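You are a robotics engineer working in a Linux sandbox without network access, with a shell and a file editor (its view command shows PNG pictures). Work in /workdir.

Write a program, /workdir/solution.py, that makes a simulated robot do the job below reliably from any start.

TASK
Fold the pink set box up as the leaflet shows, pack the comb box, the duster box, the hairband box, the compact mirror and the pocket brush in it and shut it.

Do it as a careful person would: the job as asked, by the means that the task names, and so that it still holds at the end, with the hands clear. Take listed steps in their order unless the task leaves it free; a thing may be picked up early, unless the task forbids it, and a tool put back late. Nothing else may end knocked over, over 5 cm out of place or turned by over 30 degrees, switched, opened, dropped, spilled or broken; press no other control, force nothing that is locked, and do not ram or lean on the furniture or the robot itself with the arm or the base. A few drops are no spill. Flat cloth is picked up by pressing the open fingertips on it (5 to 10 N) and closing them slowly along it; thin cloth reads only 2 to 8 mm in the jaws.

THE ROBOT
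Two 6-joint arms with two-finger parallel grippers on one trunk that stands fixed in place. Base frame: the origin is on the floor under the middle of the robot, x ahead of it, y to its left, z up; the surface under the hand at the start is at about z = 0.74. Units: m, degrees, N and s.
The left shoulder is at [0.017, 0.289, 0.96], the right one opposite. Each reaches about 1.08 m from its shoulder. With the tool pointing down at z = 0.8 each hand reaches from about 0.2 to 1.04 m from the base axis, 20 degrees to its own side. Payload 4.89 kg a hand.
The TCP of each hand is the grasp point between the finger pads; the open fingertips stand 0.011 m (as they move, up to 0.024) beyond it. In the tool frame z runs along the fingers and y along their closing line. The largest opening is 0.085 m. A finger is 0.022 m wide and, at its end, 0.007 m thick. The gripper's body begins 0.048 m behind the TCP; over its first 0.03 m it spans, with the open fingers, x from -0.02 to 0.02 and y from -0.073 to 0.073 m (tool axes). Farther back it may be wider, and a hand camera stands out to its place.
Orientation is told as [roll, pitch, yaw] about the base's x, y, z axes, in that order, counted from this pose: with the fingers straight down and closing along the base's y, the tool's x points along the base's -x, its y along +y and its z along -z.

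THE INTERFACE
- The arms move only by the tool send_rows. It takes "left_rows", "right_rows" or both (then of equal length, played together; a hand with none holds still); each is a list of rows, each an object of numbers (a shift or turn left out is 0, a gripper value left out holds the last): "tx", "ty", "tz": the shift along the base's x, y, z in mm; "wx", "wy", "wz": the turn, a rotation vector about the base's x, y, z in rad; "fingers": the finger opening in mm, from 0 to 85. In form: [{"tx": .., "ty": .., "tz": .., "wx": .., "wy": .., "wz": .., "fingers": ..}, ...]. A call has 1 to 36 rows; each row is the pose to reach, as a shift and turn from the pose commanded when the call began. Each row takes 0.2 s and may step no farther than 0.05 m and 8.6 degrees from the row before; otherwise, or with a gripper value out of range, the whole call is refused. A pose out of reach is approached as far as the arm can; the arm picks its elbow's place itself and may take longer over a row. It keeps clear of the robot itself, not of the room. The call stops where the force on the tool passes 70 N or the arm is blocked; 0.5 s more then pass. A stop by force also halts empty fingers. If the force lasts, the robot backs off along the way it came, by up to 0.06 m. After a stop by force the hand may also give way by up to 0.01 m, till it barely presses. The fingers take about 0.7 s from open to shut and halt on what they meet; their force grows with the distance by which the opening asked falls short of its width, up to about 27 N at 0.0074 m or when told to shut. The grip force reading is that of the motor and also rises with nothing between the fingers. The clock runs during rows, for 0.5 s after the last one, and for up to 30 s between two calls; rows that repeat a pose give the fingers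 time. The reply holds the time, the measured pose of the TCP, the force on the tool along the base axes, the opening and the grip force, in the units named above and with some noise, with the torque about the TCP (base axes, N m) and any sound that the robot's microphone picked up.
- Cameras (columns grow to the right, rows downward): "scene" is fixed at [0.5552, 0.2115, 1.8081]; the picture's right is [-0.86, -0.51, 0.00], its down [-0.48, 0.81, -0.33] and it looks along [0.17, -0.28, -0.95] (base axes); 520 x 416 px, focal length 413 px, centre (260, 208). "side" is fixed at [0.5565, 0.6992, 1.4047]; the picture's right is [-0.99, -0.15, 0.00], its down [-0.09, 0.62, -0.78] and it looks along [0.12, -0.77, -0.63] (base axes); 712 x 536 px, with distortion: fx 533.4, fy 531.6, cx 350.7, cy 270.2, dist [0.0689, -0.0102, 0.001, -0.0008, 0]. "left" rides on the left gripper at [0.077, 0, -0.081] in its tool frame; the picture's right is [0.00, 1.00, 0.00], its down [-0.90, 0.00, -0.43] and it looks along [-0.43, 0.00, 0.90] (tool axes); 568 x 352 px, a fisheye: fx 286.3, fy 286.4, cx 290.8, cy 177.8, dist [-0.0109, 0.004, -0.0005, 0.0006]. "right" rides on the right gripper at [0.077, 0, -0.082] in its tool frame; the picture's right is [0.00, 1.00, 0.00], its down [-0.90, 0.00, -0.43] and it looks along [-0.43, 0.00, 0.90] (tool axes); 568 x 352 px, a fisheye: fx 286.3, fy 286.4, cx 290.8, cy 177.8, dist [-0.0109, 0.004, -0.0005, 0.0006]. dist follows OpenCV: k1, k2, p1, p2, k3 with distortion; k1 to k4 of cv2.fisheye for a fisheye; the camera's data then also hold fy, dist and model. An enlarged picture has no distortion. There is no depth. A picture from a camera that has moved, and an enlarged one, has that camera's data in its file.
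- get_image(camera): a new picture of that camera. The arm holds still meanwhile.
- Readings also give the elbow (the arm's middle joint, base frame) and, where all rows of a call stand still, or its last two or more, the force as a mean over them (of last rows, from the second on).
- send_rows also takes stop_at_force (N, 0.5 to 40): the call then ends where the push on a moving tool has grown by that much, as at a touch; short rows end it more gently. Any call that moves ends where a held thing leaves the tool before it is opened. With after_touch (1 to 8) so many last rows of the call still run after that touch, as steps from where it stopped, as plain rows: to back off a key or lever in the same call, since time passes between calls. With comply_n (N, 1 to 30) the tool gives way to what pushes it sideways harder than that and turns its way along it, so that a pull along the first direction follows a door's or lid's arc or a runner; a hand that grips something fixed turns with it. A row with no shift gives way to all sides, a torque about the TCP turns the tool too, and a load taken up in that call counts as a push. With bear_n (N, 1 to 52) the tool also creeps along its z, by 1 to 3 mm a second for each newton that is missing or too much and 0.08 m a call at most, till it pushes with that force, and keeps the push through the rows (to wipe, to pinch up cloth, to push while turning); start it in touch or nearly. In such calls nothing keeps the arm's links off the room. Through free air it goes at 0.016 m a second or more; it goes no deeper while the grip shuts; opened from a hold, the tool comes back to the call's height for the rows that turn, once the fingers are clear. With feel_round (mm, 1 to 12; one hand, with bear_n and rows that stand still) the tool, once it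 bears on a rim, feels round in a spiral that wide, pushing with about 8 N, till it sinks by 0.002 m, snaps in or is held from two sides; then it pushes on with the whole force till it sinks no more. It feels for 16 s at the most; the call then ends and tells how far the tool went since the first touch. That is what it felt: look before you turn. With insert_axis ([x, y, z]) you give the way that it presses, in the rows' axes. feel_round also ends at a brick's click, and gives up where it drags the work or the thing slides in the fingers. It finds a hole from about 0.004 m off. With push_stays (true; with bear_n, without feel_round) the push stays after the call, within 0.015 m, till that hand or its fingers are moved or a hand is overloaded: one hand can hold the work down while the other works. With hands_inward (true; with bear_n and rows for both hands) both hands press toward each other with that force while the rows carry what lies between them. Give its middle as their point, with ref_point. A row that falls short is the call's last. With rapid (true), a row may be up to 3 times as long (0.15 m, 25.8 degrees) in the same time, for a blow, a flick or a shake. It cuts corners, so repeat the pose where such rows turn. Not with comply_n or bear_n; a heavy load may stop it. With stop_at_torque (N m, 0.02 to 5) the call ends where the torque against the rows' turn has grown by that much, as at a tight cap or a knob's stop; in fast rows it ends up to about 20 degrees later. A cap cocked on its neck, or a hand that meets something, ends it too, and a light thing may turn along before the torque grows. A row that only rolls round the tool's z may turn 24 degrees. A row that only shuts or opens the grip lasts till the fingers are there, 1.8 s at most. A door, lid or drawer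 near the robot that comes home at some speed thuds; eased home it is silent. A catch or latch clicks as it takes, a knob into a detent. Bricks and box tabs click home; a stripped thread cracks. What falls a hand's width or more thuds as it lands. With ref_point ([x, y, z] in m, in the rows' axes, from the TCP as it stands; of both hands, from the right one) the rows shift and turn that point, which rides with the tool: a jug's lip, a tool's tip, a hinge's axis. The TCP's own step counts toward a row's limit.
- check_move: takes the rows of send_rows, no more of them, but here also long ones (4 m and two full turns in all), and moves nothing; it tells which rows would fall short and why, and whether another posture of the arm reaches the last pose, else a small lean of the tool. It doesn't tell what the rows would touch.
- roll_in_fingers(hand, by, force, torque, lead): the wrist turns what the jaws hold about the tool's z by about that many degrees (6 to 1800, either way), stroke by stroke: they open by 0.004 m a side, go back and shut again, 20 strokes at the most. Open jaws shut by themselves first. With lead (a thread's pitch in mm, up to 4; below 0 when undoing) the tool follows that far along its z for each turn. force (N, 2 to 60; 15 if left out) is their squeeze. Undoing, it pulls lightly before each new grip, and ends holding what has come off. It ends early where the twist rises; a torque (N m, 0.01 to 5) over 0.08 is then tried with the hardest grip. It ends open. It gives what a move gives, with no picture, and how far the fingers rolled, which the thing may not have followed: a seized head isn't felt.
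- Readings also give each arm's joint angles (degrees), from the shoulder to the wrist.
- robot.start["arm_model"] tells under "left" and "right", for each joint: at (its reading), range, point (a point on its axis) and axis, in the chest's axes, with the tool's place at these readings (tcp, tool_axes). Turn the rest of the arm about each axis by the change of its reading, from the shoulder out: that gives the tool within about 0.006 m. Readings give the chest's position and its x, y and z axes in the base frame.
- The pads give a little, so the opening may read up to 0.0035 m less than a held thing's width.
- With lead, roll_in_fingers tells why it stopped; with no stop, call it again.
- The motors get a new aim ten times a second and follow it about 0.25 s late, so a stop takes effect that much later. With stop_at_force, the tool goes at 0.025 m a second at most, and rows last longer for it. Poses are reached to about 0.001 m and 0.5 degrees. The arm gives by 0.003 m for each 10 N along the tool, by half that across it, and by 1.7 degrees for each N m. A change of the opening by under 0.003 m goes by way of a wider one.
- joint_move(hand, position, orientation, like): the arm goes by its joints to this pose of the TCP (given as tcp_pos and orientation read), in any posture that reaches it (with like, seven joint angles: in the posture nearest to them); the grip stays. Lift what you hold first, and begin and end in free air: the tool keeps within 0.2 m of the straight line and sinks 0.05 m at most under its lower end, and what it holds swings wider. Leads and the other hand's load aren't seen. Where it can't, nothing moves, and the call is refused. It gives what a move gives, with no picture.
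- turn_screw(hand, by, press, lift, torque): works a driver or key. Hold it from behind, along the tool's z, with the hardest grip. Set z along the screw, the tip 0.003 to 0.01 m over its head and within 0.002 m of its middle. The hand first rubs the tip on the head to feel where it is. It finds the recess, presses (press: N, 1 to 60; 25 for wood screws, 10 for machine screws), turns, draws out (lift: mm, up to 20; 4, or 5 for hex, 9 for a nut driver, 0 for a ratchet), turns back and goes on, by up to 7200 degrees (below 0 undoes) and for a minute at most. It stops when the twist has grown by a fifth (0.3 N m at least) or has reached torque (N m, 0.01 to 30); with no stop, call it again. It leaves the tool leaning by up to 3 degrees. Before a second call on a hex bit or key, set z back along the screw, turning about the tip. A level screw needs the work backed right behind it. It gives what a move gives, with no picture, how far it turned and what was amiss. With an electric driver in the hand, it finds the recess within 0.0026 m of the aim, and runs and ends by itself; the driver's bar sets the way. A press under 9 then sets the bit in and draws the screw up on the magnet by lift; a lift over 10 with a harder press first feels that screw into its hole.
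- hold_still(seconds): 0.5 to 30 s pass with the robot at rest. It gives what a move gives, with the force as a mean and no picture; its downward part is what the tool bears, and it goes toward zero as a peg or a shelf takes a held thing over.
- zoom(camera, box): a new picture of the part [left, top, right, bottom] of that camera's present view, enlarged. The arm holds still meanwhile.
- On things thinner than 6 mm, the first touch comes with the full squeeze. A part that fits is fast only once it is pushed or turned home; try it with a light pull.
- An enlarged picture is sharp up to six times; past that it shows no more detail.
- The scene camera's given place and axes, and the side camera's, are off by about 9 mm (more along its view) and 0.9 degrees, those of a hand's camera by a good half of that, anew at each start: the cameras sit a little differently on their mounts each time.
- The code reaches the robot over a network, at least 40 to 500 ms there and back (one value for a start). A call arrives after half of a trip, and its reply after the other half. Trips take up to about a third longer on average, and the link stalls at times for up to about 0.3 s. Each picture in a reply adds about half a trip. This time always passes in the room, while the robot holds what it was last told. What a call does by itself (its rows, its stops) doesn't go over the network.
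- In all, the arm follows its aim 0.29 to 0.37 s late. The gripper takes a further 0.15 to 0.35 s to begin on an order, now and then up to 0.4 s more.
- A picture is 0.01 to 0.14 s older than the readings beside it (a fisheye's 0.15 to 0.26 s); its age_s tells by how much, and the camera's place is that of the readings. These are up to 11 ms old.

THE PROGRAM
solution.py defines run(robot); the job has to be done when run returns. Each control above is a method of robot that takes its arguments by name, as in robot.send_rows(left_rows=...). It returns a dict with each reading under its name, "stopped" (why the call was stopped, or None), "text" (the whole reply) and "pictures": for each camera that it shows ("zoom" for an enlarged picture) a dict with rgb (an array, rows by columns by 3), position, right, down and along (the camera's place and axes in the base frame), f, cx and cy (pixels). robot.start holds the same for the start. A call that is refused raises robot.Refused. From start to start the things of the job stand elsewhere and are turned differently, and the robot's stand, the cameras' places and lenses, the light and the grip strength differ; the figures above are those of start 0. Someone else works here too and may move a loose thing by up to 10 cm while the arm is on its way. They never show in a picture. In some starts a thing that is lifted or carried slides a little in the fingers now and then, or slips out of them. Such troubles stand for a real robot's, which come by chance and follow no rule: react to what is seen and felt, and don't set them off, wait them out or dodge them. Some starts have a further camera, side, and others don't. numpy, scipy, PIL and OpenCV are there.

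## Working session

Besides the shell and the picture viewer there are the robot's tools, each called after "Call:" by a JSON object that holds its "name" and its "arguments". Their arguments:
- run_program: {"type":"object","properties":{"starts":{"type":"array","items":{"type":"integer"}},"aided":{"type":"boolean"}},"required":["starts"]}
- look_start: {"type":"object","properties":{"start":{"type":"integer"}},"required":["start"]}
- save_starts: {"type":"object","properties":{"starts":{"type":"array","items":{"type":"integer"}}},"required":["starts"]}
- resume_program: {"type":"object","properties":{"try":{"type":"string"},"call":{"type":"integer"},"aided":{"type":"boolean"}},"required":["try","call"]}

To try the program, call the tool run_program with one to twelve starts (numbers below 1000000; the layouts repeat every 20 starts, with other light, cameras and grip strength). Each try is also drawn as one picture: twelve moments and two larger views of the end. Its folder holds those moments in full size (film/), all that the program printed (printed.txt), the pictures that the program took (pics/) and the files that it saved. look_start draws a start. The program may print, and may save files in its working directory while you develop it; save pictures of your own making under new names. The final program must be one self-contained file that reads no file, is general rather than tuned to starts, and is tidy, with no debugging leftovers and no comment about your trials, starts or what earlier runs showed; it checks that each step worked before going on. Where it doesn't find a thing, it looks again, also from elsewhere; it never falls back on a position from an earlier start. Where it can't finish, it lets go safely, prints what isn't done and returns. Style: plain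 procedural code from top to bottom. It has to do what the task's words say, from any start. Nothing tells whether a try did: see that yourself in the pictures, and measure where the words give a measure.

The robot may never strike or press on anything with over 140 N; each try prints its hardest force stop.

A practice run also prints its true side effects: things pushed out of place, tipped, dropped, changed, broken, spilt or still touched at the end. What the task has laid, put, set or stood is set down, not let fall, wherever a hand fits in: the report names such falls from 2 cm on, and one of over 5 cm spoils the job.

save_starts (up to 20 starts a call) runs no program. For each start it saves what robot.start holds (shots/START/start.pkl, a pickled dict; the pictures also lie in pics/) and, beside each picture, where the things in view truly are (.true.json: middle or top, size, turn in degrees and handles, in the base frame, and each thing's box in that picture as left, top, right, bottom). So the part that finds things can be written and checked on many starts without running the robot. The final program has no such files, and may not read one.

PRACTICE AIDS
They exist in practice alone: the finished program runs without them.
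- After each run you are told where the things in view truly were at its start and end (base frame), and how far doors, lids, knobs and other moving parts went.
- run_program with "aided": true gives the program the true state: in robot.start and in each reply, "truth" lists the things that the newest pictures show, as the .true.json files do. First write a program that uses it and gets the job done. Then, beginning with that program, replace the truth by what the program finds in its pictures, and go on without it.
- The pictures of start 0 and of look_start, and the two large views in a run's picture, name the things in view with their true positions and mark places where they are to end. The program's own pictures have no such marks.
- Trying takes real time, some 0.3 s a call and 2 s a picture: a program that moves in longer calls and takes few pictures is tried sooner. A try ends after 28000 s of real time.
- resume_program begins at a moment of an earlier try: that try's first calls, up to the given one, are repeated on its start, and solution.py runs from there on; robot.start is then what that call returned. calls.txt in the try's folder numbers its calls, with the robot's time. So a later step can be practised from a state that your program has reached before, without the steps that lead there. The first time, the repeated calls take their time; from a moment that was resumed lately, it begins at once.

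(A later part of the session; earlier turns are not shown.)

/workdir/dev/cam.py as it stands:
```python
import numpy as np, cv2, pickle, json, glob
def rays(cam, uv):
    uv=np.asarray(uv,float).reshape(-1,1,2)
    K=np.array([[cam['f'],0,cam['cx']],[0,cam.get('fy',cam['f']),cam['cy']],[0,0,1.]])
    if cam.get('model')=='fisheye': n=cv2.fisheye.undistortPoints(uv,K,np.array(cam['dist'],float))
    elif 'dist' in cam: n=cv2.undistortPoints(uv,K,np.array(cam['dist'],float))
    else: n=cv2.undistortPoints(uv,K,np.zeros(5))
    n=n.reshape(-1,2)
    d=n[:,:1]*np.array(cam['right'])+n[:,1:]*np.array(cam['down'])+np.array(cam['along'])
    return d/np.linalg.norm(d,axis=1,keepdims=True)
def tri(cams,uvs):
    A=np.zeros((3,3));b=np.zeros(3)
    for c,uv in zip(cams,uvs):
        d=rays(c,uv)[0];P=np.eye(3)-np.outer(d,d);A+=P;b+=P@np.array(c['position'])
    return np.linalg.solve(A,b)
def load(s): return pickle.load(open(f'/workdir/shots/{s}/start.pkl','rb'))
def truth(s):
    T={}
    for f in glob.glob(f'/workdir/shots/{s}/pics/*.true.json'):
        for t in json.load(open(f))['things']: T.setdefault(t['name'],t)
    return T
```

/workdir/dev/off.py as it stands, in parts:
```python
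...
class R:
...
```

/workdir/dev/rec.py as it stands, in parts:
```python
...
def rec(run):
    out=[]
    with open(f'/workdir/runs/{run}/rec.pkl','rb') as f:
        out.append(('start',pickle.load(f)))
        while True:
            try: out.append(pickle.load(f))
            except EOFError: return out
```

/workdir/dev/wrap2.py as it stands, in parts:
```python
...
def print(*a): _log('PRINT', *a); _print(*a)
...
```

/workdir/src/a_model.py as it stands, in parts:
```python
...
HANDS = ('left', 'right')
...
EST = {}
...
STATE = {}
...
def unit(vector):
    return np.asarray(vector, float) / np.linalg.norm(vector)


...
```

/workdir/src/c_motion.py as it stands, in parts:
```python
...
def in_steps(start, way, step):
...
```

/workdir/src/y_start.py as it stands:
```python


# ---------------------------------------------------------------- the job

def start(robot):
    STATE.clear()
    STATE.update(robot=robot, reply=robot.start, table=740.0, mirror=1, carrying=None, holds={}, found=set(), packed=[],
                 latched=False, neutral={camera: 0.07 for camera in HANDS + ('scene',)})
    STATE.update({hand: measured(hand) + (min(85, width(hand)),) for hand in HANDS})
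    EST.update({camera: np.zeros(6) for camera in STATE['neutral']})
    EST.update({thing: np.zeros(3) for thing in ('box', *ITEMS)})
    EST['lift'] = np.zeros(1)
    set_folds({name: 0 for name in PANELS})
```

```bash
cd /workdir; cat src/e_items.py; cat dev/wrap2.py
```

```text
# ---------------------------------------------------------------- handling the items

# Item: where along it the fingers take it, how high their tips are then, its place in the box,
# and whether it lies along the front wall there.
PACKING = {
    'comb box': (0, 4, (-31, 57), True),
    'duster box': (0, 11, (-42, -46), True),
    'hairband box': (0, 6, (46, -41), False),
    'compact mirror': (0, 4, (48, 24), False),
    'pocket brush': (18, 4, (-38, 4), True),
}
CARRY_HEIGHT = 72


def plan_grip(name):
    """The hand for an item, the end of the item that its camera is to face, and the way the fingers point."""
    point = to_base((PACKING[name][0], 0, 0), name)
    hand = min(HANDS, key=lambda hand: reach(hand, point))
    outward = unit(np.append(point[:2] - ARM_BASE[hand], 0))
    if name == 'compact mirror':
        EST[name][2] = heading(outward)
    axis = frame(name)[1][:, 0]
    end = min((1, -1), key=lambda end: abs(wrist_turn(hand, point, end * axis))
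              + 3 * max(0, 20 - clearance('leaflet', point + 100 * end * axis)))
    lean = np.clip((reach(hand, point) - 900) / 266, 0, 0.6)
    return hand, end, outward * lean - UP * np.sqrt(1 - lean ** 2)


def grip_pose(name, grip, lift, opening, place=None):
    """The fingers astride the item, lift above the pose in which they take it from the table."""
    _, end, along = grip
    offset, tips = PACKING[name][:2]
    breadth = ITEMS[name][0][1]
    camera = end * frame(name, place)[1][:, 0]
    axes = base_pose(np.zeros(3), along, camera)[1]
    tips = max(tips, 1 + np.abs(axes[2, :2]) @ (11, breadth / 2 + 7))
    return base_pose(to_base((offset, 0, tips + lift), name, place), along, camera, opening, breadth)


def close_in(name):
    """Bring the open fingers just over the item, following it if it has been moved. Gives the grip."""
    _, breadth, tall = ITEMS[name][0]
    for _ in range(8):
        grip = plan_grip(name)
        hand = grip[0]
        park(other(hand))
        way = travel(hand, grip_pose(name, grip, 100, breadth + 24))
        for lift, tolerance in ((100, 25), (tall + 10, 4)):
            expected = EST[name].copy()
            move({hand: way + [grip_pose(name, grip, lift, breadth + 24)] * 3})
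            if locate_item(name, take(hand)) < 0.4:
                raise Failed(f'the {name} is not where it was')
            if name == 'compact mirror':
                EST[name][2] = expected[2]
            if np.linalg.norm(EST[name][:2] - expected[:2]) > tolerance or abs(wrap(EST[name][2] - expected[2])) > tolerance:
                break
            way = []
        else:
            return grip
    raise Failed(f'the {name} does not lie still')


def pick_up(name):
    """Take the item between the fingers. Gives the grip."""
    _, breadth, tall = ITEMS[name][0]
    grip = close_in(name)
    hand = grip[0]
    move({hand: [grip_pose(name, grip, tall + 5, breadth + 24)]})
    if feel_down(hand, grip_pose(name, grip, 0, breadth + 24)):
        if tip_height(STATE[hand]) > tall / 2 + 4:
            raise Failed(f'the fingers meet something above the {name}')
        move({hand: [raised(STATE[hand], tip_height(STATE[hand]) + 4)]})
    move({hand: [opened(hand, breadth - 14)] * 2})
    if not breadth - 9 < width(hand) < breadth + 6:
        raise Failed(f'the {name} is not between the fingers')
    STATE['carrying'] = hand, STATE[hand]
    return grip


def let_go(*hands):
    STATE['carrying'] = None
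    move({hand: [opened(hand, min(85, width(hand) + 8))] * 2 for hand in hands})


def put_back():
    """Set a held item down where it was taken from."""
    hand, taken = STATE['carrying']
    if width(hand) > taken[2] + 3:
        move({hand: travel(hand, raised(taken, 40), CARRY_HEIGHT + 15, 30)}, step=30)
        feel_down(hand, shifted(taken, -4 * UP), 3)


def carry(name, grip, place):
    """Bring the held item over the place."""
    hand, breadth = grip[0], ITEMS[name][0][1]
    above = grip_pose(name, grip, CARRY_HEIGHT, breadth - 14, place)
    move({hand: travel(hand, above, tip_height(above), 30) + [above] * 2}, step=30)
    if width(hand) < breadth - 11:
        raise Failed('it slipped out of the fingers')


def slide_in_fingers(name, picture, place):
    """How far the held item, which should hang over the place, has slid along the fingers' pads."""
    item = colour_mask(picture, name)
    votes = 1.0 * item - ((colour_mask(picture, 'box') | colour_mask(picture, 'table')) & ~item)
    EST['lift'] = np.array([float(CARRY_HEIGHT)])

    def agreement(slide):
        EST[name] = place + slide
        return votes[silhouette(picture, name) > 0].sum()

    slide = max(np.outer(np.arange(-24, 25), frame(name, place)[1][:, 0]), key=agreement)
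    EST.update({name: place + slide, 'lift': np.zeros(1)})
    return slide


def set_down(name, grip, place):
    """Lower the held item till it stands and let go. Gives a picture of it."""
    hand, breadth = grip[0], ITEMS[name][0][1]
    move({hand: [grip_pose(name, grip, CARRY_HEIGHT, breadth - 14, place)] * 2})
    floor = grip_pose(name, grip, -4, breadth - 14, place)
    feel_down(hand, floor, 3)
    if tip_height(STATE[hand]) > tip_height(floor) + 16:
        raise Failed(f'the {name} comes down on something')
    let_go(hand)
    EST[name] = np.array(place)
    move({hand: [raised(STATE[hand], 60)] + [raised(STATE[hand], 100)] * 3}, step=25)
    return take(hand)


def lies_in_box(name):
    return np.abs(to_work(np.vstack(faces(name)))[:, :2] / (108, 85)).max() < 1


def pack(name):
    _, _, spot, lengthwise = PACKING[name]
    if np.linalg.norm(EST[name][:2] - to_base((*spot, 0))[:2]) > 12 or not lies_in_box(name):
        grip = pick_up(name)
        hand, end, _ = grip
        camera = NEAR if lengthwise else own_side(hand)

        def slot():
            return np.append(to_base((*spot, 0))[:2], heading(end * frame()[1] @ camera))

        carry(name, grip, slot())
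        picture = take(hand)
        slide = slide_in_fingers(name, picture, slot())
        if not locate_box(picture):
            raise Failed('the box is not where it was')
        if locate_item(name, set_down(name, grip, slot() - slide)) < 0.5 or not lies_in_box(name):
            raise Failed(f'the {name} is not seen in the box')
    STATE['packed'].append(name)

# ---- dev wrapper: records replies, logs against the truth; replays the first calls of an earlier try when resuming
import pickle as _pk, time as _time, traceback as _tb
_LOG = open('log.txt', 'w'); _T = {}; _N = [0]; _t0 = _time.time(); _fresh = [set()]
def _log(*a): _LOG.write(' '.join(map(str, a)) + '\n'); _LOG.flush()
_print = print
def print(*a): _log('PRINT', *a); _print(*a)
def _true_box(T):
    P = {'right side': (106.1, 0), 'left side': (-106.1, 0), 'front wall': (0, -84.6), 'back wall': (0, 84.6)}
    P2 = {'lid': (0, 136.7), 'lid flap': (0, 298.6), 'left lid wing': (-102.5, 218.1), 'right lid wing': (102.5, 218.1), 'wall top': (0, -136.8), 'inner wall': (0, -141.3)}
    T = {n[13:]: t for n, t in T.items() if n.startswith('pink set box')}
    if '' not in T: return None
    A = [(0, 0)]; B = [T['']['centre'][:2]]
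    for n, t in T.items():
        if n in P: A.append(P[n]); B.append(t['pivot'][:2])
        elif n in P2 and t['pivot'][2] < 0.7425: A.append(P2[n]); B.append(t['pivot'][:2])
    A = np.array(A, float); B = np.array(B) * 1000; a0 = np.radians(T['']['yaw']); a = A - A.mean(0); b = B - B.mean(0); w = 3600.
    yaw = np.arctan2((a[:, 0] * b[:, 1] - a[:, 1] * b[:, 0]).sum() + w * np.sin(a0), (a * b).sum() + w * np.cos(a0))
    R = np.array([[np.cos(yaw), -np.sin(yaw)], [np.sin(yaw), np.cos(yaw)]]); c = B.mean(0) - R @ A.mean(0)
    return np.array([c[0], c[1], wrap(np.degrees(yaw) + 90)])
def _short(n):
    n = n[13:]; m = STATE.get('mirror', 1)
    n = n.replace('right', 'far' if m > 0 else 'near').replace('left', 'near' if m > 0 else 'far'); w = n.split()
    return {'inner wall': 'iw', 'wall top': 'wt', 'front wall': 'fw', 'back wall': 'bw', 'lid': 'lid', 'lid flap': 'flap'}.get(n) or (w[0][0].upper() + ('s' if 'side' in n else 'w' if 'wing' in n else w[1][0] + 'e'))
_ang = {}
def _truth(r):
    if 'truth' not in r or not r['truth']: return ''
    T = {t['name']: t for t in r['truth']}; _T.clear(); _T.update(T); ch = []
    for n, t in T.items():
        if 'now' in t:
            k = _short(n)
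            if abs(t['now'] - _ang.get(k, 0)) > 1.4: _ang[k] = t['now']; ch.append(f"{k}={t['now']:.0f}")
    return ' '.join(ch)
def _err(thing):
    if thing == 'box':
        t = _true_box(_T)
        if t is None: return ''
        e = EST['box'] - t; w = frame()[1].T @ [e[0], e[1], 0]
        return f"err=({w[0]:.1f},{w[1]:.1f},{wrap(e[2]):.2f})"
    if thing not in _T: return ''
    t = _T[thing]; w = frame(thing)[1].T @ (np.append(EST[thing][:2], 0) - 1000 * np.append(t['centre'][:2], 0))
    return f"err=({w[0]:.1f},{w[1]:.1f},{wrap(2 * (EST[thing][2] - t['yaw'])) / 2 * (thing != 'compact mirror'):.1f})" + (f" TILT={t['tilt']}" if t['tilt'] > 3 else '')
class _Rec:
    def __init__(s, robot):
        s.robot = robot; s.Refused = robot.Refused; s.past = []; s.i = 0; s.start = robot.start
        if RESUME:
            with open(f'/workdir/runs/{RESUME[0]}/rec.pkl', 'rb') as f:
                s.start = _pk.load(f)
                while len(s.past) < RESUME[1]: s.past.append(_pk.load(f))
        s.f = open('rec.pkl', 'wb'); _pk.dump(dict(s.start), s.f); _truth(s.start)
    def __getattr__(s, name):
        def call(**kw):
            if s.i < len(s.past):
                n, r = s.past[s.i]
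                assert n == name, (s.i, n, name)
            else:
                try: r = dict(getattr(s.robot, name)(**kw))
                except s.Refused as e: r = str(e)
            s.i += 1; _N[0] = s.i
            if name in ('get_image', 'zoom') and not isinstance(r, str):
                r['_est'] = {k: v.copy() for k, v in EST.items()}
                r['_state'] = {k: STATE[k] for k in ('mirror', 'neutral', 'table', 'carrying')}
            _pk.dump((name, r), s.f); s.f.flush()
            if isinstance(r, str): _log(f'[{s.i}] REFUSED', r); raise s.Refused(r)
            who = [f.name for f in _tb.extract_stack()[:-1] if f.name not in ('move', 'take', 'wait', 'inner', '<listcomp>', 'feel_down')][-1]
            if name in ('get_image', 'zoom'): _log(f"[{s.i}] {who} pic {kw['camera']}", _truth(r))
            else:
                extra = [l[:90] for l in r['text'].split('\n') if not l.startswith(('stops so far', 'time_s', 'left_', 'right_', 'chest', 'truth', 'left joints', 'right joints'))]
                fs = ''
                for h in HANDS:
                    f = frame()[1].T @ np.array(r.get(h + '_mean force', r[h + '_ft_force'])); tag = 'F' if h == STATE.get('front') else 'B'
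                    if abs(f).max() > 2.5: fs += f" {tag}({f[0]:.0f},{f[1]:.0f},{f[2]:.0f})"
                    if h + '_rows' in kw and r[h + '_width'] > 0.001 and r[h + '_gripper_force'] > 5: fs += f" w={r[h + '_width'] * 1000:.1f}"
                _log(f"[{s.i}] {who} t={r['time_s']}{fs}", *extra, _truth(r))
            return r
        return call
def _hook(name, after):
    if name not in globals(): return
    f = globals()[name]
    def inner(*a, **k):
        out = f(*a, **k); after(out, *a); return out
    globals()[name] = inner
_sup = [0]
_hook('fit', lambda out, *a: _sup.__setitem__(0, out))
_hook('locate_box', lambda out, pic, *loose: _log(f"   > box {out} sup={_sup[0]:.2f} {EST['box'].round(0)} {_err('box')}", *(f"{n}={EST[n][0]:.0f}" for n in loose)))
_hook('locate_item', lambda out, thing, *a: _log(f"   > {thing} sup={float(out or 0):.2f} {EST[thing].round(0)} {_err(thing)}"))
_hook('search', lambda out, thing, *a: _log(f"   > search {thing} sup={out:.2f} {EST[thing].round(0)} {_err(thing)}"))
_hook('calibrate', lambda out, *a: _log(f"   > calibrated {_err('box')}", *(EST[c].round(1) for c in ('left', 'right', 'scene')), {k: round(float(v), 2) for k, v in STATE['neutral'].items()}))
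_hook('measure_table', lambda out, *a: _log("   > table", STATE['table'], np.round(STATE.get('touched', 0), 1)))
_hook('seen_angle', lambda out, pic, n, *a: pic['camera'] == 'scene' or _log('   > seen', f'{n}={out:.0f}'))
_hook('slide_in_fingers', lambda out, name, *a: _log("   > slide", np.round(out, 1), _err(name)))
_hook('choose_place', lambda out, *a: _log("   > place", EST['box'].round(0), '->', np.round(out)))
_hook('lid_gap', lambda out, *a: _log("   > lid gap", np.round(out, 1)))
_inner_run = run
def run(robot):
    try: _inner_run(_Rec(robot))
    except Exception: _log(_tb.format_exc()); _print('CRASH')
    _log('END real', round(_time.time() - _t0))
_hook('revise_folds', lambda out, *a: _log("   > revised", {n: round(EST[n][0]) for n in PANELS}))
```

```bash
cd /workdir; ls runs | tail -20; tail -40 runs/047_start58/log.txt | cut -c1-220; ls pics | head -30; ls runs/047_start58
```

```text
043_start58
043_start63
043_start66
043_start67
043_start68
043_start70
043_start91
044_start63
045_start300
045_start301
045_start302
045_start304
045_start305
045_start309
045_start312
045_start315
045_start316
045_start319
046_start58
047_start58
[115] swing_ear t=266.4 F(-3,-1,21) Fbe=91
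[116] look t=270.4 F(-3,-1,21) 
[117] look pic right 
   > box True sup=0.94 [670. -29. -92.] err=(1.6,-0.3,-0.32) far wall=89
   > seen far back ear=90
[118] look t=276.6 
[119] look pic left 
   > box True sup=0.83 [669. -29. -92.] err=(0.8,-0.4,-0.03)
[120] steady_box t=280.0 
[121] steady_box t=282.4 
[122] pinch t=284.1 w=2.3 
[123] hold_lid t=289.0 
[124] hold_lid t=291.6 w=2.3 bw=-4 lid=-2
[125] hold_lid t=292.9 
[126] pinch t=295.2 w=1.7 lid=-0
[127] hold_lid t=297.8 F(0,-1,3) w=2.3 w=1.7 lid=8
[128] raise_back_wall t=301.7 w=1.7 lid=5
[129] raise_back_wall t=308.2 
[130] raise_back_wall t=312.0 F(-1,-3,0) w=1.7 lid=0
[131] release t=313.7 lid=-1
[132] release t=314.9 bw=32
[133] look t=319.2 
[134] look pic right 
   > box True sup=0.79 [668. -33. -92.] err=(-0.0,1.8,0.15)
   > seen back wall=30
   > box True sup=0.89 [668. -31. -92.] err=(0.0,0.4,0.11) back wall=32
[135] hold_lid t=323.4 
[136] hold_lid t=324.3 F(1,-1,3) w=2.3 
[137] hold_lid t=325.7 F(1,-1,3) 
[138] pinch t=327.6 F(1,-1,3) w=2.2 
[139] hold_lid t=328.6 F(0,-1,3) w=2.3 w=2.2 
[140] release t=330.1 
[141] release t=331.3 
[142] fold_wing t=334.0 left hand out of reach, approached as far as the arm can: row 10 (row 10: joint 3 at its e 
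PRINT Trying to fold the far wing: a pose was out of reach
PRINT Not done: fold the far wing, fold the near wing, fold the flap
[143] let_go t=336.0 
[144] withdraw t=337.1 left hand out of reach, approached as far as the arm can: row 2 (row 2: joint 3 at its end 
PRINT The hands could not be taken aside: a pose was out of reach
END real 261
calls.txt
film
film.png
log.txt
pics
printed.txt
rec.pkl
solution.py
```

```bash
cd /workdir; cat bak/src_1200/h_close.py; cat dev/t19.py; cat dev/off.py; ls dev/*.png *.png 2>/dev/null
```

```text
# ---------------------------------------------------------------- shutting the lid

def on_lid(wall, lid, length, flap=0, down_flap=0):
    """A point on the outside of the lid, or of its flap, with the three creases at these angles."""
    def ray(angle):
        return np.array([0, cosd(angle), sind(angle)])

    return ((0, 84.6, 0) + 52.1 * ray(wall) + length * ray(wall + lid) + down_flap * ray(wall + lid + flap)
            + 0.85 * ray(wall + lid + flap - 90))


def behind_lid(wall, lid, length, lean):
    return edge_pose(on_lid(wall, lid, length), BACK, BACK, lean)


def astride_flap(wall, lid, flap, opening, away=0):
    angle = wall + lid + flap
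    return pose(on_lid(wall, lid, 161.9, flap, 18 + away), (0, -cosd(angle), -sind(angle)), NEAR, opening, 0)


def astride_near_wall(opening, away=0):
    along = np.array([0, sind(30), -cosd(30)])
    return pose((-106, -12, 38) - away * along, along, FRONT, opening, 0)


def steady_box():
    """The front hand keeps the box from tipping up: it holds it by the near wall."""
    front = STATE['front']
    if STATE['holds'].get(front) == 'wall':
        return
    look(STATE['back'], 290)
    move({front: travel(front, astride_near_wall(40, 60)) + [astride_near_wall(40, 30)] * 2})
    if feel_down(front, astride_near_wall(40)):
        raise Failed('the fingers do not get astride the near wall')
    move({front: [opened(front, 0)] * 2})
    if not 0.8 < width(front) < 4:
        raise Failed('the near wall is not between the fingers')
    STATE['holds'][front] = 'wall'


def raise_lid():
    """Crease the back wall by lifting the lid by its flap, so that a finger fits under the lid."""
    back = STATE['back']
    steady_box()
    wall, lid = EST['back wall'][0], EST['lid'][0]
    way = [astride_flap(wall, lid, 80 - 0.55 * (wall + lid), 60, away) for away in (60, 20, 0)]
    move({back: travel(back, way[0]) + way[1:]})
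    move({back: [opened(back, 0)] * 2})

    def lifted(angle):
        return astride_flap(angle, min(angle, 14), max(40, 80 - 0.55 * (angle + min(angle, 14))), 0)

    move({back: [lifted(angle) for angle in (2, 6, 12, 20, 30, 40, 50, 58, 60, 60) if angle > wall]})
    wait(4)
    move({back: [lifted(angle) for angle in (50, 40, 30)] + [astride_flap(22, 6, 58, 0)]})
    move({back: [astride_flap(22, 6, 58, 70)] * 2})
    move({back: [astride_flap(22, 6, 58, 70, 50)] + [edge_pose((0, 370, 180), BACK, BACK, 30)] * 3})
    set_folds({'lid': 4})
    if seen_angle(take(back), 'back wall', range(0, 41, 2)) < 12:
        raise Failed('the lid did not stay up')


def shut_lid():
    """The back hand swings the lid over while the front hand tucks the flap in behind the front wall."""
    front, back = STATE['front'], STATE['back']

    def in_front(point, lean=25):
        return edge_pose(point, FRONT, FRONT, lean)

    steady_box()
    way = [edge_pose((0, y, z), BACK, BACK, lean) for y, z, lean in ((370, 180, 30), (345, 40, 50), (310, 28, 50))]
    move({back: travel(back, way[0]) + way[1:]})
    move({back: [behind_lid(8, 3, 135, 50)]})
    way = [behind_lid(min(89, slope - 6), max(6, slope - 89), 130, np.clip(108 - slope, 30, 50))
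           for slope in (18, 24, 30, 36, 44, 52, 60, 69, 77, 85, 93, 101, 109)]
    move({back: way + [behind_lid(89, 20, 110, 30)]}, step=20)
    del STATE['holds'][front]
    move({front: [opened(front, 20)] * 2})
    move({front: [astride_near_wall(20, 50), in_front((-40, -140, 100)), in_front((0, -140, 125))]})
    move({back: [behind_lid(89, lid, 110, 25) for lid in (28, 36, 44, 52, 58, 63, 66, 66)]}, step=20)
    move({front: [in_front(on_lid(90, 66, 161.9, flap, 33)) for flap in (45, 64, 64)]})
    for part in (((66, 76, 33), (66, 90, 33), (66, 104, 33), (67, 113, 33)), ((72, 112, 31), (76, 110, 26)),
                 ((79, 106, 20), (80, 100, 18))):
        move({front: [in_front(on_lid(90, lid, 161.9, flap, down)) for lid, flap, down in part],
              back: [behind_lid(90, lid, 110, 25) for lid, _, _ in part]}, step=20)
    move({front: [in_front((0, -110, 70), 30), in_front((0, -110, 35), 40), in_front((0, -87, 35), 40)]})
    way = [behind_lid(90, lid, length, 25) for lid, length in ((84, 110), (88, 110), (88, 130), (90.5, 130))]
    move({back: way + way[-1:]}, step=15)
    wait(8)
    move({back: [raised(STATE[back], height) for height in (65, 200)],
          front: [in_front((0, -130, 45), 40), in_front((0, -180, 150), 40)]}, step=25)
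    set_folds({'back wall': 88, 'lid': 94, 'flap': 86})
    look(front, -90)
    park(front)
    view = edge_pose((0, 140, 90), BACK, BACK, 35)
    move({back: travel(back, view) + [view] * 2})
    if seen_angle(take(back), 'lid', range(94, 40, -2)) < 90:
        raise Failed('the lid did not stay shut')
    park(back)

exec(open('/workdir/dev/off.py').read())
for s in range(20):
    pic,T=scene(s); map_table(pic)
    for n in ITEMS:
        EST[n]=np.array([*(1000*np.array(T[n]['centre'][:2])),T[n]['yaw']]) if n in T else np.array([0,0,0.])
    side,hand=choose_first_wall(); g=choose_place(side)
    def info(h,p,place=None):
        q=to_base((*p,0),'box',place); push=frame('box',place)[1][:,0]*-np.sign(p[0])
        return f"{reach(h,q):.0f}/{abs(wrap(heading(q[:2]-ARM_BASE[h])-heading(push))):.0f}/e{clearance('edge',q):.0f}"
    first=info(hand,(175*SIDES[side],60*own_side(hand)[1]))
    moved=[n[:4] for n in ITEMS if in_work_area(np.vstack(faces(n)),g,0).any()]
    print(s,EST['box'].round(0),'->',g.round(0),side,'F' if hand==STATE['front'] else 'B',first,'| wall',info(STATE['front'],(-175,-60),g) if side=='far' else '','| wing',info(STATE['back'],(-165,260),g),'| leaf',round(float(clearance('leaflet',to_base([(x,y,0) for x,y in FAR_SIDE],'box',g)).min())),moved)
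import sys, time, glob; sys.path.insert(0,'/workdir/dev')
from cam import load, truth
from rec import rec
from PIL import Image
for f in sorted(glob.glob('/workdir/src/[a-w]_*.py'))+['/workdir/src/y_start.py']: exec(open(f).read())
_w=open('/workdir/dev/wrap2.py').read(); exec(_w[_w.index('def _true_box'):_w.index('class _Rec')]); _T={}
class R:
    def __init__(s,st): s.start=st
def scene(s):
    st=load(s); start(R(st)); T=truth(s); _T.clear(); _T.update(T); pic=dict(st['pictures']['scene'],camera='scene')
    tb=_true_box(T); STATE['mirror']=np.sign(sind(tb[2])); EST['box']=tb
    STATE['back'], STATE['front'] = HANDS if STATE['mirror'] > 0 else HANDS[::-1]
    fit('box',[pic],{'scene':(9,9,15,1,1,1)},(20,16,12,8,5,3,3)); note_white(pic)
    return pic,T
def at(Rr,i):
    """restore the state at picture call i"""
    start(R(Rr[0][1])); r=Rr[i][1]; EST.update({k:v.copy() for k,v in r['_est'].items()}); STATE.update(r['_state'])
    STATE['back'], STATE['front'] = HANDS if STATE['mirror'] > 0 else HANDS[::-1]
    _T.clear(); _T.update({t['name']:t for t in r.get('truth',[])})
    c=list(r['pictures'])[0]; return dict(r['pictures'][c],camera=c)
def overlay(pic,things):
    im=pic['rgb'].copy()
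    for t in things:
        cs=cv2.findContours(silhouette(pic,t),cv2.RETR_LIST,cv2.CHAIN_APPROX_NONE)[0]; cv2.drawContours(im,cs,-1,(0,255,255),1)
    return im
def montage(ims,cols,w=None,name='a'):
    w=w or ims[0].shape[1]; ims=[cv2.resize(i,(w,int(i.shape[0]*w/i.shape[1])),interpolation=cv2.INTER_AREA) for i in ims]; h=max(i.shape[0] for i in ims)
    out=np.zeros((h*((len(ims)+cols-1)//cols),w*cols,3),np.uint8)
    for k,i in enumerate(ims): out[k//cols*h:k//cols*h+i.shape[0],k%cols*w:(k%cols+1)*w]=i
    Image.fromarray(out).save(f'/workdir/dev/{name}.png')
def tagged(im,text):
    im=np.ascontiguousarray(im); cv2.putText(im,str(text),(5,18),0,0.55,(255,255,0),2); return im
dev/a.png
dev/b.png
```

```bash
cd /workdir; ls runs | head -8; ls runs/001*/ runs/001*/pics | head -40; ls runs/002*/ runs/002*/pics | head -30
```

```text
002_start15
003_start1
004_start12
005_start12
006_start11
006_start12
007_start12
008_start12
runs/002_start15/:
blank.png
calls.txt
film
film.png
leaf_0_0.png
leaf_0_1.png
leaf_0_2.png
leaf_1_0.png
leaf_1_1.png
leaf_1_2.png
leaf_all.png
pics
printed.txt
solution.py

runs/002_start15/pics:
000_left.json
000_left.png
000_right.json
000_right.png
000_scene.json
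000_scene.png
000_side.json
000_side.png
001_zoom.json
001_zoom.png
002_zoom.json
002_zoom.png
003_zoom.jsonls: cannot access 'runs/001*/': No such file or directory
ls: cannot access 'runs/001*/pics': No such file or directory
```

View /workdir/runs/047_start58/film.png

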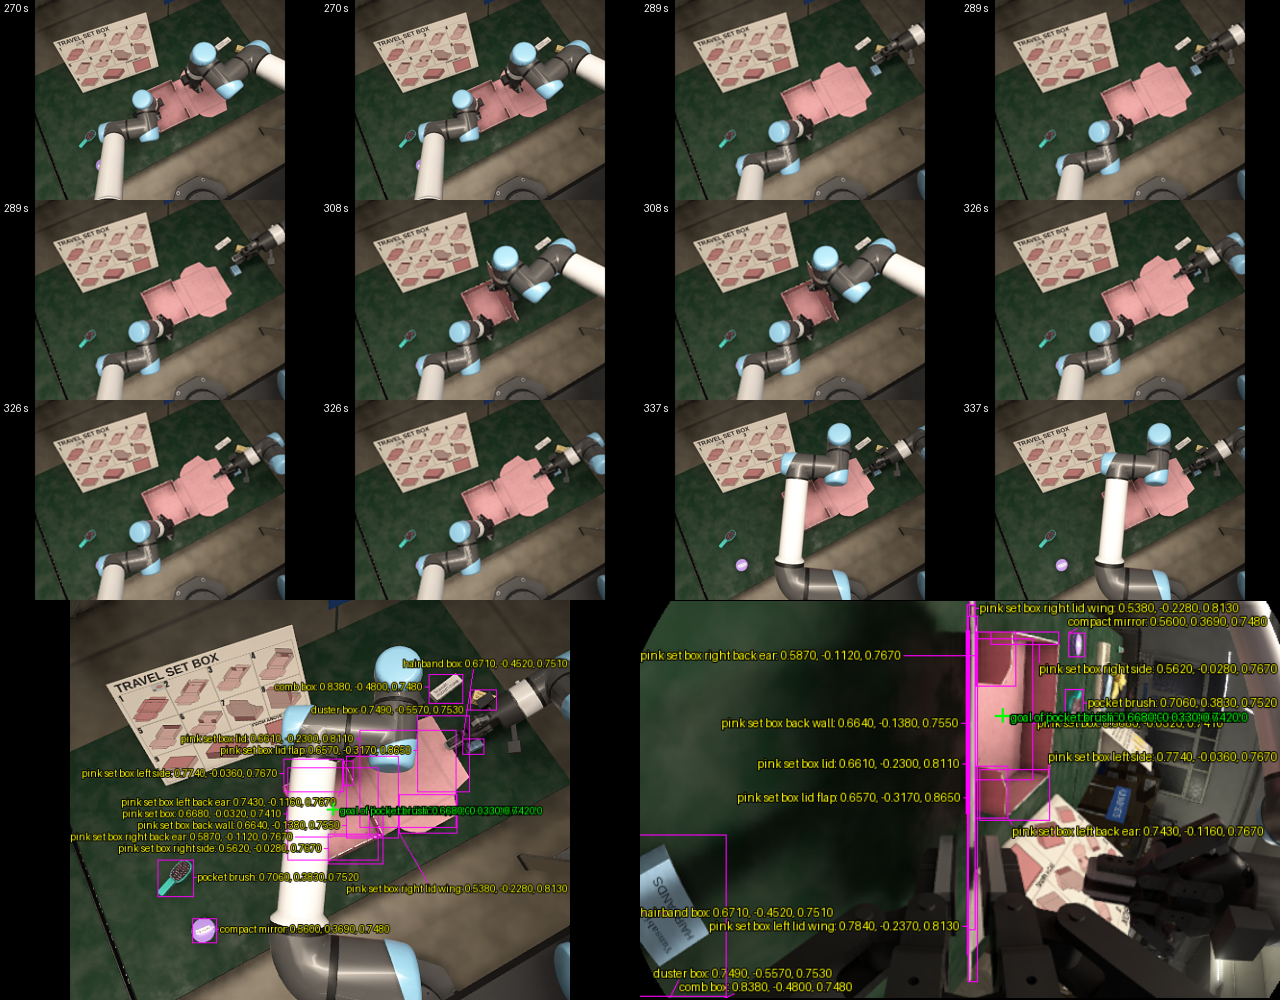

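View /workdir/runs/002_start15/leaf_all.png

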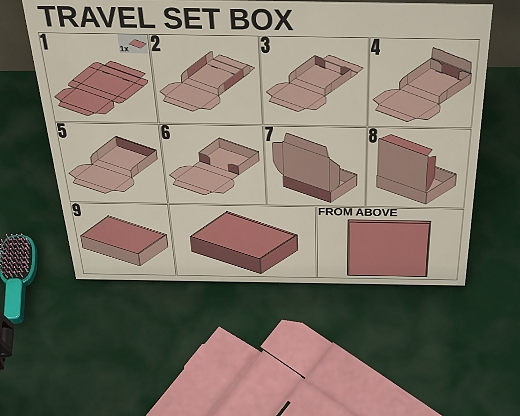

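```bash
cd /workdir; cat dev/rec.py; ls dev/geom.py; sed -n 1,60p dev/geom.py; grep -n "overfold" runs/043_start58/log.txt; cat bak/src_1200/g_fold.py | sed -n '/def fold_wing/,$p'
```

```text
import pickle, numpy as np
def rec(run):
    out=[]
    with open(f'/workdir/runs/{run}/rec.pkl','rb') as f:
        out.append(('start',pickle.load(f)))
        while True:
            try: out.append(pickle.load(f))
            except EOFError: return out
dev/geom.py
import json, glob, numpy as np, collections
acc=collections.defaultdict(list)
for s in range(20):
    T={}
    for f in glob.glob(f'shots/{s}/pics/*.true.json'):
        for t in json.load(open(f))['things']: T.setdefault(t['name'],t)
    c=np.array(T['pink set box']['centre'][:2]); 
    if 'pink set box lid' not in T: continue
    d=np.array(T['pink set box lid']['centre'][:2])-c; Y=d/np.linalg.norm(d); X=np.array([Y[1],-Y[0]])
    for n,t in T.items():
        if 'pivot' in t:
            g=lambda p:[(np.array(p[:2])-c)@X,(np.array(p[:2])-c)@Y]
            acc[n].append(g(t['centre'])+g(t['pivot'])+(g(t['handles'][0]) if 'handles' in t else [0,0])+[np.array(t['axis'][:2])@X,np.array(t['axis'][:2])@Y])
for n,v in acc.items():
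    v=np.array(v); print(f'{n:32s}',len(v),np.round(v.mean(0)*1000,1),np.round(v.std(0)[:4]*1000,1))
64:[48] overfold t=96.4 F(-7,-3,9) B(-1,3,22) Nfe=-23 Ns=148 Nbe=-23
65:[49] overfold t=102.9 F(-4,-3,6) B(-2,3,23) Nfe=-28 Ns=150 Nbe=-28
66:[50] overfold t=105.4 B(-1,3,23) Nfe=-12 Ns=88 Nbe=-12
90:[68] overfold t=148.4 F(9,-0,5) B(-6,0,25) Ffe=-23 Fs=149 Fbe=-23
91:[69] overfold t=155.0 F(6,-1,4) B(-6,0,25) Ffe=-28 Fs=150 Fbe=-28
92:[70] overfold t=156.6 B(-6,1,24) Ffe=-12 Fs=88 Fbe=-12
161:[123] overfold t=287.0 F(-2,0,15) Fw=162
162:[124] overfold t=290.5 F(-3,0,14) 
163:[125] overfold t=292.1 F(-3,1,14) Fw=93
171:[130] overfold t=306.8 F(4,-2,13) Nw=156
172:[131] overfold t=310.4 F(4,-2,13) 
173:[132] overfold t=311.9 F(4,-3,13) Nw=90
def fold_wing(side):
    back, s = STATE['back'], SIDES[side]
    hold(STATE['front'], 150, 290)
    overfold(back, round_crease((102.5 * s, 260, 0), (s, 0, 0), NEAR), 45.5, 160, 3)
    set_folds({side + ' wing': 92})
    check_fold(back, 290, side + ' wing', 87)


def fold_flap():
    back = STATE['back']
    hold(STATE['front'], 150, 290)
    at = round_crease((0, 298.6, 0), BACK, BACK)
    move({back: catch_edge(back, at, 45.4) + [at(72, 37.4), at(86, 35.4), at(100, 35.4), at(100, 35.4)]})
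    wait(5)
    move({back: [at(80, 40), at(55, 44), at(45, 50), at(45, 55, 45)]})
    set_folds({'flap': 57})
    check_fold(back, 290, 'flap', 40)
```

```bash
cd /workdir; python3 - <<'E'
import pickle
st=pickle.load(open('shots/0/start.pkl','rb')) if __import__('os').path.exists('shots/0/start.pkl') else None
import glob
print(glob.glob('shots/*')[:5])
import json
print(json.dumps(st['arm_model'])[:3000])
E
```

```text
['shots/219', 'shots/3', 'shots/212', 'shots/8', 'shots/5']
{"left": {"at": [18.08, 10.71, 0.0, 94.88, 105.62, 89.99, 18.09], "range": [[-170.0, 170.0], [-95.0, 112.0], [0.0, 0.0], [2.0, 164.0], [-66.0, 273.0], [-170.0, 170.0], [-175.0, 175.0]], "point": [[0.06, 0.42, 0.0], [0.0172, 0.2888, 0.0], [0.0172, 0.2888, 0.0], [0.1329, 0.3888, 0.4176], [0.4919, 0.2717, 0.3122], [0.4525, 0.1509, 0.3122], [0.5476, 0.1199, 0.2122]], "axis": [[0.0, 0.0, -1.0], [0.3103, 0.9506, 0.0], [0.0, 0.0, 0.0], [0.3103, 0.9506, 0.0], [-0.3103, -0.9506, 0.0], [0.9506, -0.3103, 0.0003], [-0.0003, 0.0003, 1.0]], "slides": [false, false, false, false, false, false, false], "tcp": [0.5476, 0.1198, 0.0702], "tool_axes": [[-1.0, -0.0002, -0.0003], [-0.0002, 1.0, -0.0003], [0.0003, -0.0003, -1.0]]}, "right": {"at": [-14.08, 17.24, 0.0, 94.82, 112.07, 90.01, -14.08], "range": [[-170.0, 170.0], [-95.0, 112.0], [0.0, 0.0], [2.0, 164.0], [-66.0, 273.0], [-170.0, 170.0], [-175.0, 175.0]], "point": [[0.06, -0.42, 0.0], [0.0936, -0.2862, 0.0], [0.0936, -0.2862, 0.0], [0.1839, -0.4439, 0.4059], [0.5363, -0.5323, 0.2587], [0.5672, -0.4091, 0.2587], [0.6642, -0.4334, 0.1587]], "axis": [[0.0, 0.0, 1.0], [0.2433, 0.9699, 0.0], [0.0, 0.0, 0.0], [0.2433, 0.9699, 0.0], [-0.2433, -0.9699, 0.0], [-0.9699, 0.2433, 0.0], [0.0, -0.0002, -1.0]], "slides": [false, false, false, false, false, false, false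], "tcp": [0.6642, -0.4335, 0.0166], "tool_axes": [[-1.0, 0.0, 0.0], [0.0, 1.0, -0.0002], [0.0, -0.0002, -1.0]]}}
```

```bash
cd /workdir; cat > dev/ik.py <<'E'
exec(open('/workdir/dev/off.py').read())
import pickle
_M=pickle.load(open('/workdir/shots/0/start.pkl','rb'))['arm_model']
J=[0,1,3,4,5,6]
def fk(hand,q):
    m=_M[hand]; Rm=np.eye(3); t=np.zeros(3); pts=[]; axs=[]
    for k,j in enumerate(J):
        p=1000*np.array(m['point'][j]); a=unit(m['axis'][j]); pts.append(Rm@p+t); axs.append(Rm@a)
        r=Rotation.from_rotvec(a*np.radians(q[k]-m['at'][j])).as_matrix()
        t=t+Rm@(p-r@p); Rm=Rm@r
    off=np.array([0,0,960.])
    return Rm@(1000*np.array(m['tcp']))+t+off, Rm@np.array(m['tool_axes']).T, np.array(pts)+off, np.array(axs)
def ik(hand,target,q):
    q=np.array(q,float); rng=np.array(_M[hand]['range'])[J]
    for _ in range(60):
        p,Rm,pts,axs=fk(hand,q)
        e=np.r_[target[0]-p,200*Rotation.from_matrix(target[1]@Rm.T).as_rotvec()]
        if np.linalg.norm(e)<0.3: break
        Jm=np.vstack([np.cross(axs,p-pts).T,200*axs.T])
        dq=np.degrees(Jm.T@np.linalg.solve(Jm@Jm.T+100*np.eye(6),e)); dq*=min(1,10/abs(dq).max())
        q=np.clip(q+dq,rng[:,0],rng[:,1])
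    return q,np.linalg.norm(e)
def q0(hand): return np.array(_M[hand]['at'])[J]
def follow(hand,way,q=None):
    q=q0(hand) if q is None else q; p,Rm,_,_=fk(hand,q); out=[]
    for s in in_steps((p,Rm,0),way,45):
        q,e=ik(hand,s,q); out.append((q,e))
    return out
def summ(out):
    Q=np.array([q for q,e in out]); return f"err {max(e for q,e in out):.0f} elbow {Q[:,2].min():.0f} j4 {Q[:,3].min():.0f}..{Q[:,3].max():.0f} j5 {Q[:,4].min():.0f}..{Q[:,4].max():.0f} j6 {Q[:,5].min():.0f}..{Q[:,5].max():.0f}"
def setup(place):
    start(R(load(0))); EST['box']=np.array(place,float); STATE['mirror']=np.sign(place[2]); STATE['table']=740.
    STATE['back'], STATE['front'] = HANDS if STATE['mirror'] > 0 else HANDS[::-1]
E
cat > dev/t22.py <<'E'
exec(open('/workdir/dev/ik.py').read())
Rr=rec('043_start58')
for i in (123,124,130,131,136,137,138):
    r=Rr[i][1]; print(i,Rr[i][0],r.get('right_mean force'),r['right_ft_force'],r['right_moment'])
Rr=rec('047_start58')
for i in (128,129,130):
    r=Rr[i][1]; print(i,Rr[i][0],r.get('right_mean force'),r['right_moment'],r['right_joint angles'],r['left_joint angles'])
    q=np.array(r['right_joint angles'])[J]; print(fk('right',q)[0],r['right_tcp_pos'])
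E
python3 dev/t22.py; python3 dev/t19.py
```

```text
123 send_rows [0.99, -0.76, 1.62] [0.7, -0.8, 1.2] [0.02, 0.0, 0.04]
124 hold_still [0.22, -0.86, 1.8] [1.0, -0.4, 1.3] [-0.05, 0.02, 0.01]
130 send_rows [-0.07, 0.48, 1.99] [0.0, 0.8, 2.4] [-0.03, -0.04, -0.02]
131 hold_still [0.03, 0.04, 2.05] [0.7, 0.0, 1.5] [-0.02, 0.01, 0.02]
136 send_rows [-3.65, -10.81, 4.35] [-4.0, -10.7, 5.0] [-0.22, 0.07, 0.0]
137 send_rows None [1.7, -1.5, 0.7] [-0.07, -0.01, 0.0]
138 hold_still [0.49, -1.75, 0.06] [0.0, -2.4, -0.3] [-0.06, -0.02, -0.01]
128 send_rows None [-0.09, 0.03, 0.02] [17.7, 29.4, 0.0, 79.2, 107.3, 93.9, 19.8] [17.5, 34.7, 0.0, 108.6, 152.0, 61.4, -72.3]
[ 666.98657627 -102.98083649  961.49587383] [0.6667, -0.1027, 0.9617]
129 hold_still [0.23, -0.62, -0.15] [-0.09, 0.03, 0.03] [17.7, 29.4, 0.0, 79.2, 107.3, 93.9, 19.8] [17.5, 34.7, 0.0, 108.6, 151.9, 61.3, -72.3]
[ 666.98657627 -102.98083649  961.49587383] [0.6668, -0.1029, 0.9617]
130 send_rows None [0.08, -0.07, 0.01] [-21.0, 32.0, 0.0, 104.8, 110.2, 37.2, -32.1] [17.5, 34.6, 0.0, 108.6, 151.8, 61.5, -72.3]
[ 660.24026492 -300.3685064   858.98949476] [0.6603, -0.3009, 0.8586]
0 [ 710.   -4. -118.] -> [690.   1. -90.] near F 598/1/e84 | wall  | wing 492/19/e30 | leaf 75 ['dust']
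1 [612. -14. -93.] -> [572. -14. -78.] near F 527/41/e100 | wall  | wing 421/4/e119 | leaf 30 ['hair']
2 [545. -58. -99.] -> [545. -58. -99.] near B 448/57/e-37 | wall  | wing 310/34/e-59 | leaf 98 ['comb', 'dust']
3 [669. -48.  82.] -> [649. -48.  90.] near F 544/46/e92 | wall  | wing 472/26/e89 | leaf 32 []
4 [ 636. -210.  100.] -> [ 611. -190.  100.] near F 431/6/e79 | wall  | wing 514/58/e8 | leaf 60 ['dust']
5 [ 707. -225.  113.] -> [ 642. -165.  105.] near F 515/15/e75 | wall  | wing 518/62/e-85 | leaf 124 ['pock']
6 [ 652.   89. -120.] -> [ 637.   89. -105.] near F 508/8/e86 | wall  | wing 461/56/e-40 | leaf 60 ['comp']
7 [619. -37. -69.] -> [604. -37. -75.] near F 596/72/e40 | wall  | wing 461/4/e117 | leaf 33 ['dust', 'hair']
8 [ 571.  -67. -107.] -> [ 571.  -67. -105.] near F 523/30/e25 | wall  | wing 319/42/e-56 | leaf 60 ['hair']
9 [ 782.  119. -103.] -> [ 687.  109. -103.] near F 601/7/e80 | wall  | wing 514/50/e-81 | leaf 119 ['hair']
10 [ 690. -173.  104.] -> [ 660. -143.  104.] near F 497/3/e45 | wall  | wing 515/57/e-59 | leaf 71 ['dust']
11 [ 679.  159. -108.] -> [ 669.  134. -102.] near F 495/1/e87 | wall  | wing 517/52/e9 | leaf 53 []
12 [ 742.   52. -103.] -> [687.  72. -99.] near F 590/14/e40 | wall  | wing 497/41/e-67 | leaf 98 ['comp']
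13 [ 645.   51. -115.] -> [640.  46. -87.] near B 634/76/e-69 | wall  | wing 472/22/e-50 | leaf 28 ['dust', 'comp']
14 [641. -34. -99.] -> [651. -34. -96.] near F 556/32/e-74 | wall  | wing 425/26/e-51 | leaf 84 ['comb']
15 [ 581.   11. -126.] -> [ 581.   11. -105.] near F 489/5/e81 | wall  | wing 369/52/e-45 | leaf 47 ['hair']
16 [634. -65. -85.] -> [599. -55. -81.] near F 590/53/e65 | wall  | wing 425/2/e82 | leaf 32 ['dust']
17 [ 723. -200.  104.] -> [ 663. -140.  104.] near F 521/0/e72 | wall  | wing 515/56/e-59 | leaf 103 ['comp', 'pock']
18 [ 688.  -38. -119.] -> [663. -33. -93.] near F 598/3/e120 | wall  | wing 446/21/e40 | leaf 34 ['dust']
19 [ 637.   -7. -109.] -> [ 527.  -62. -102.] near F 533/17/e96 | wall  | wing 287/41/e-88 | leaf 31 ['comb', 'hair']
```

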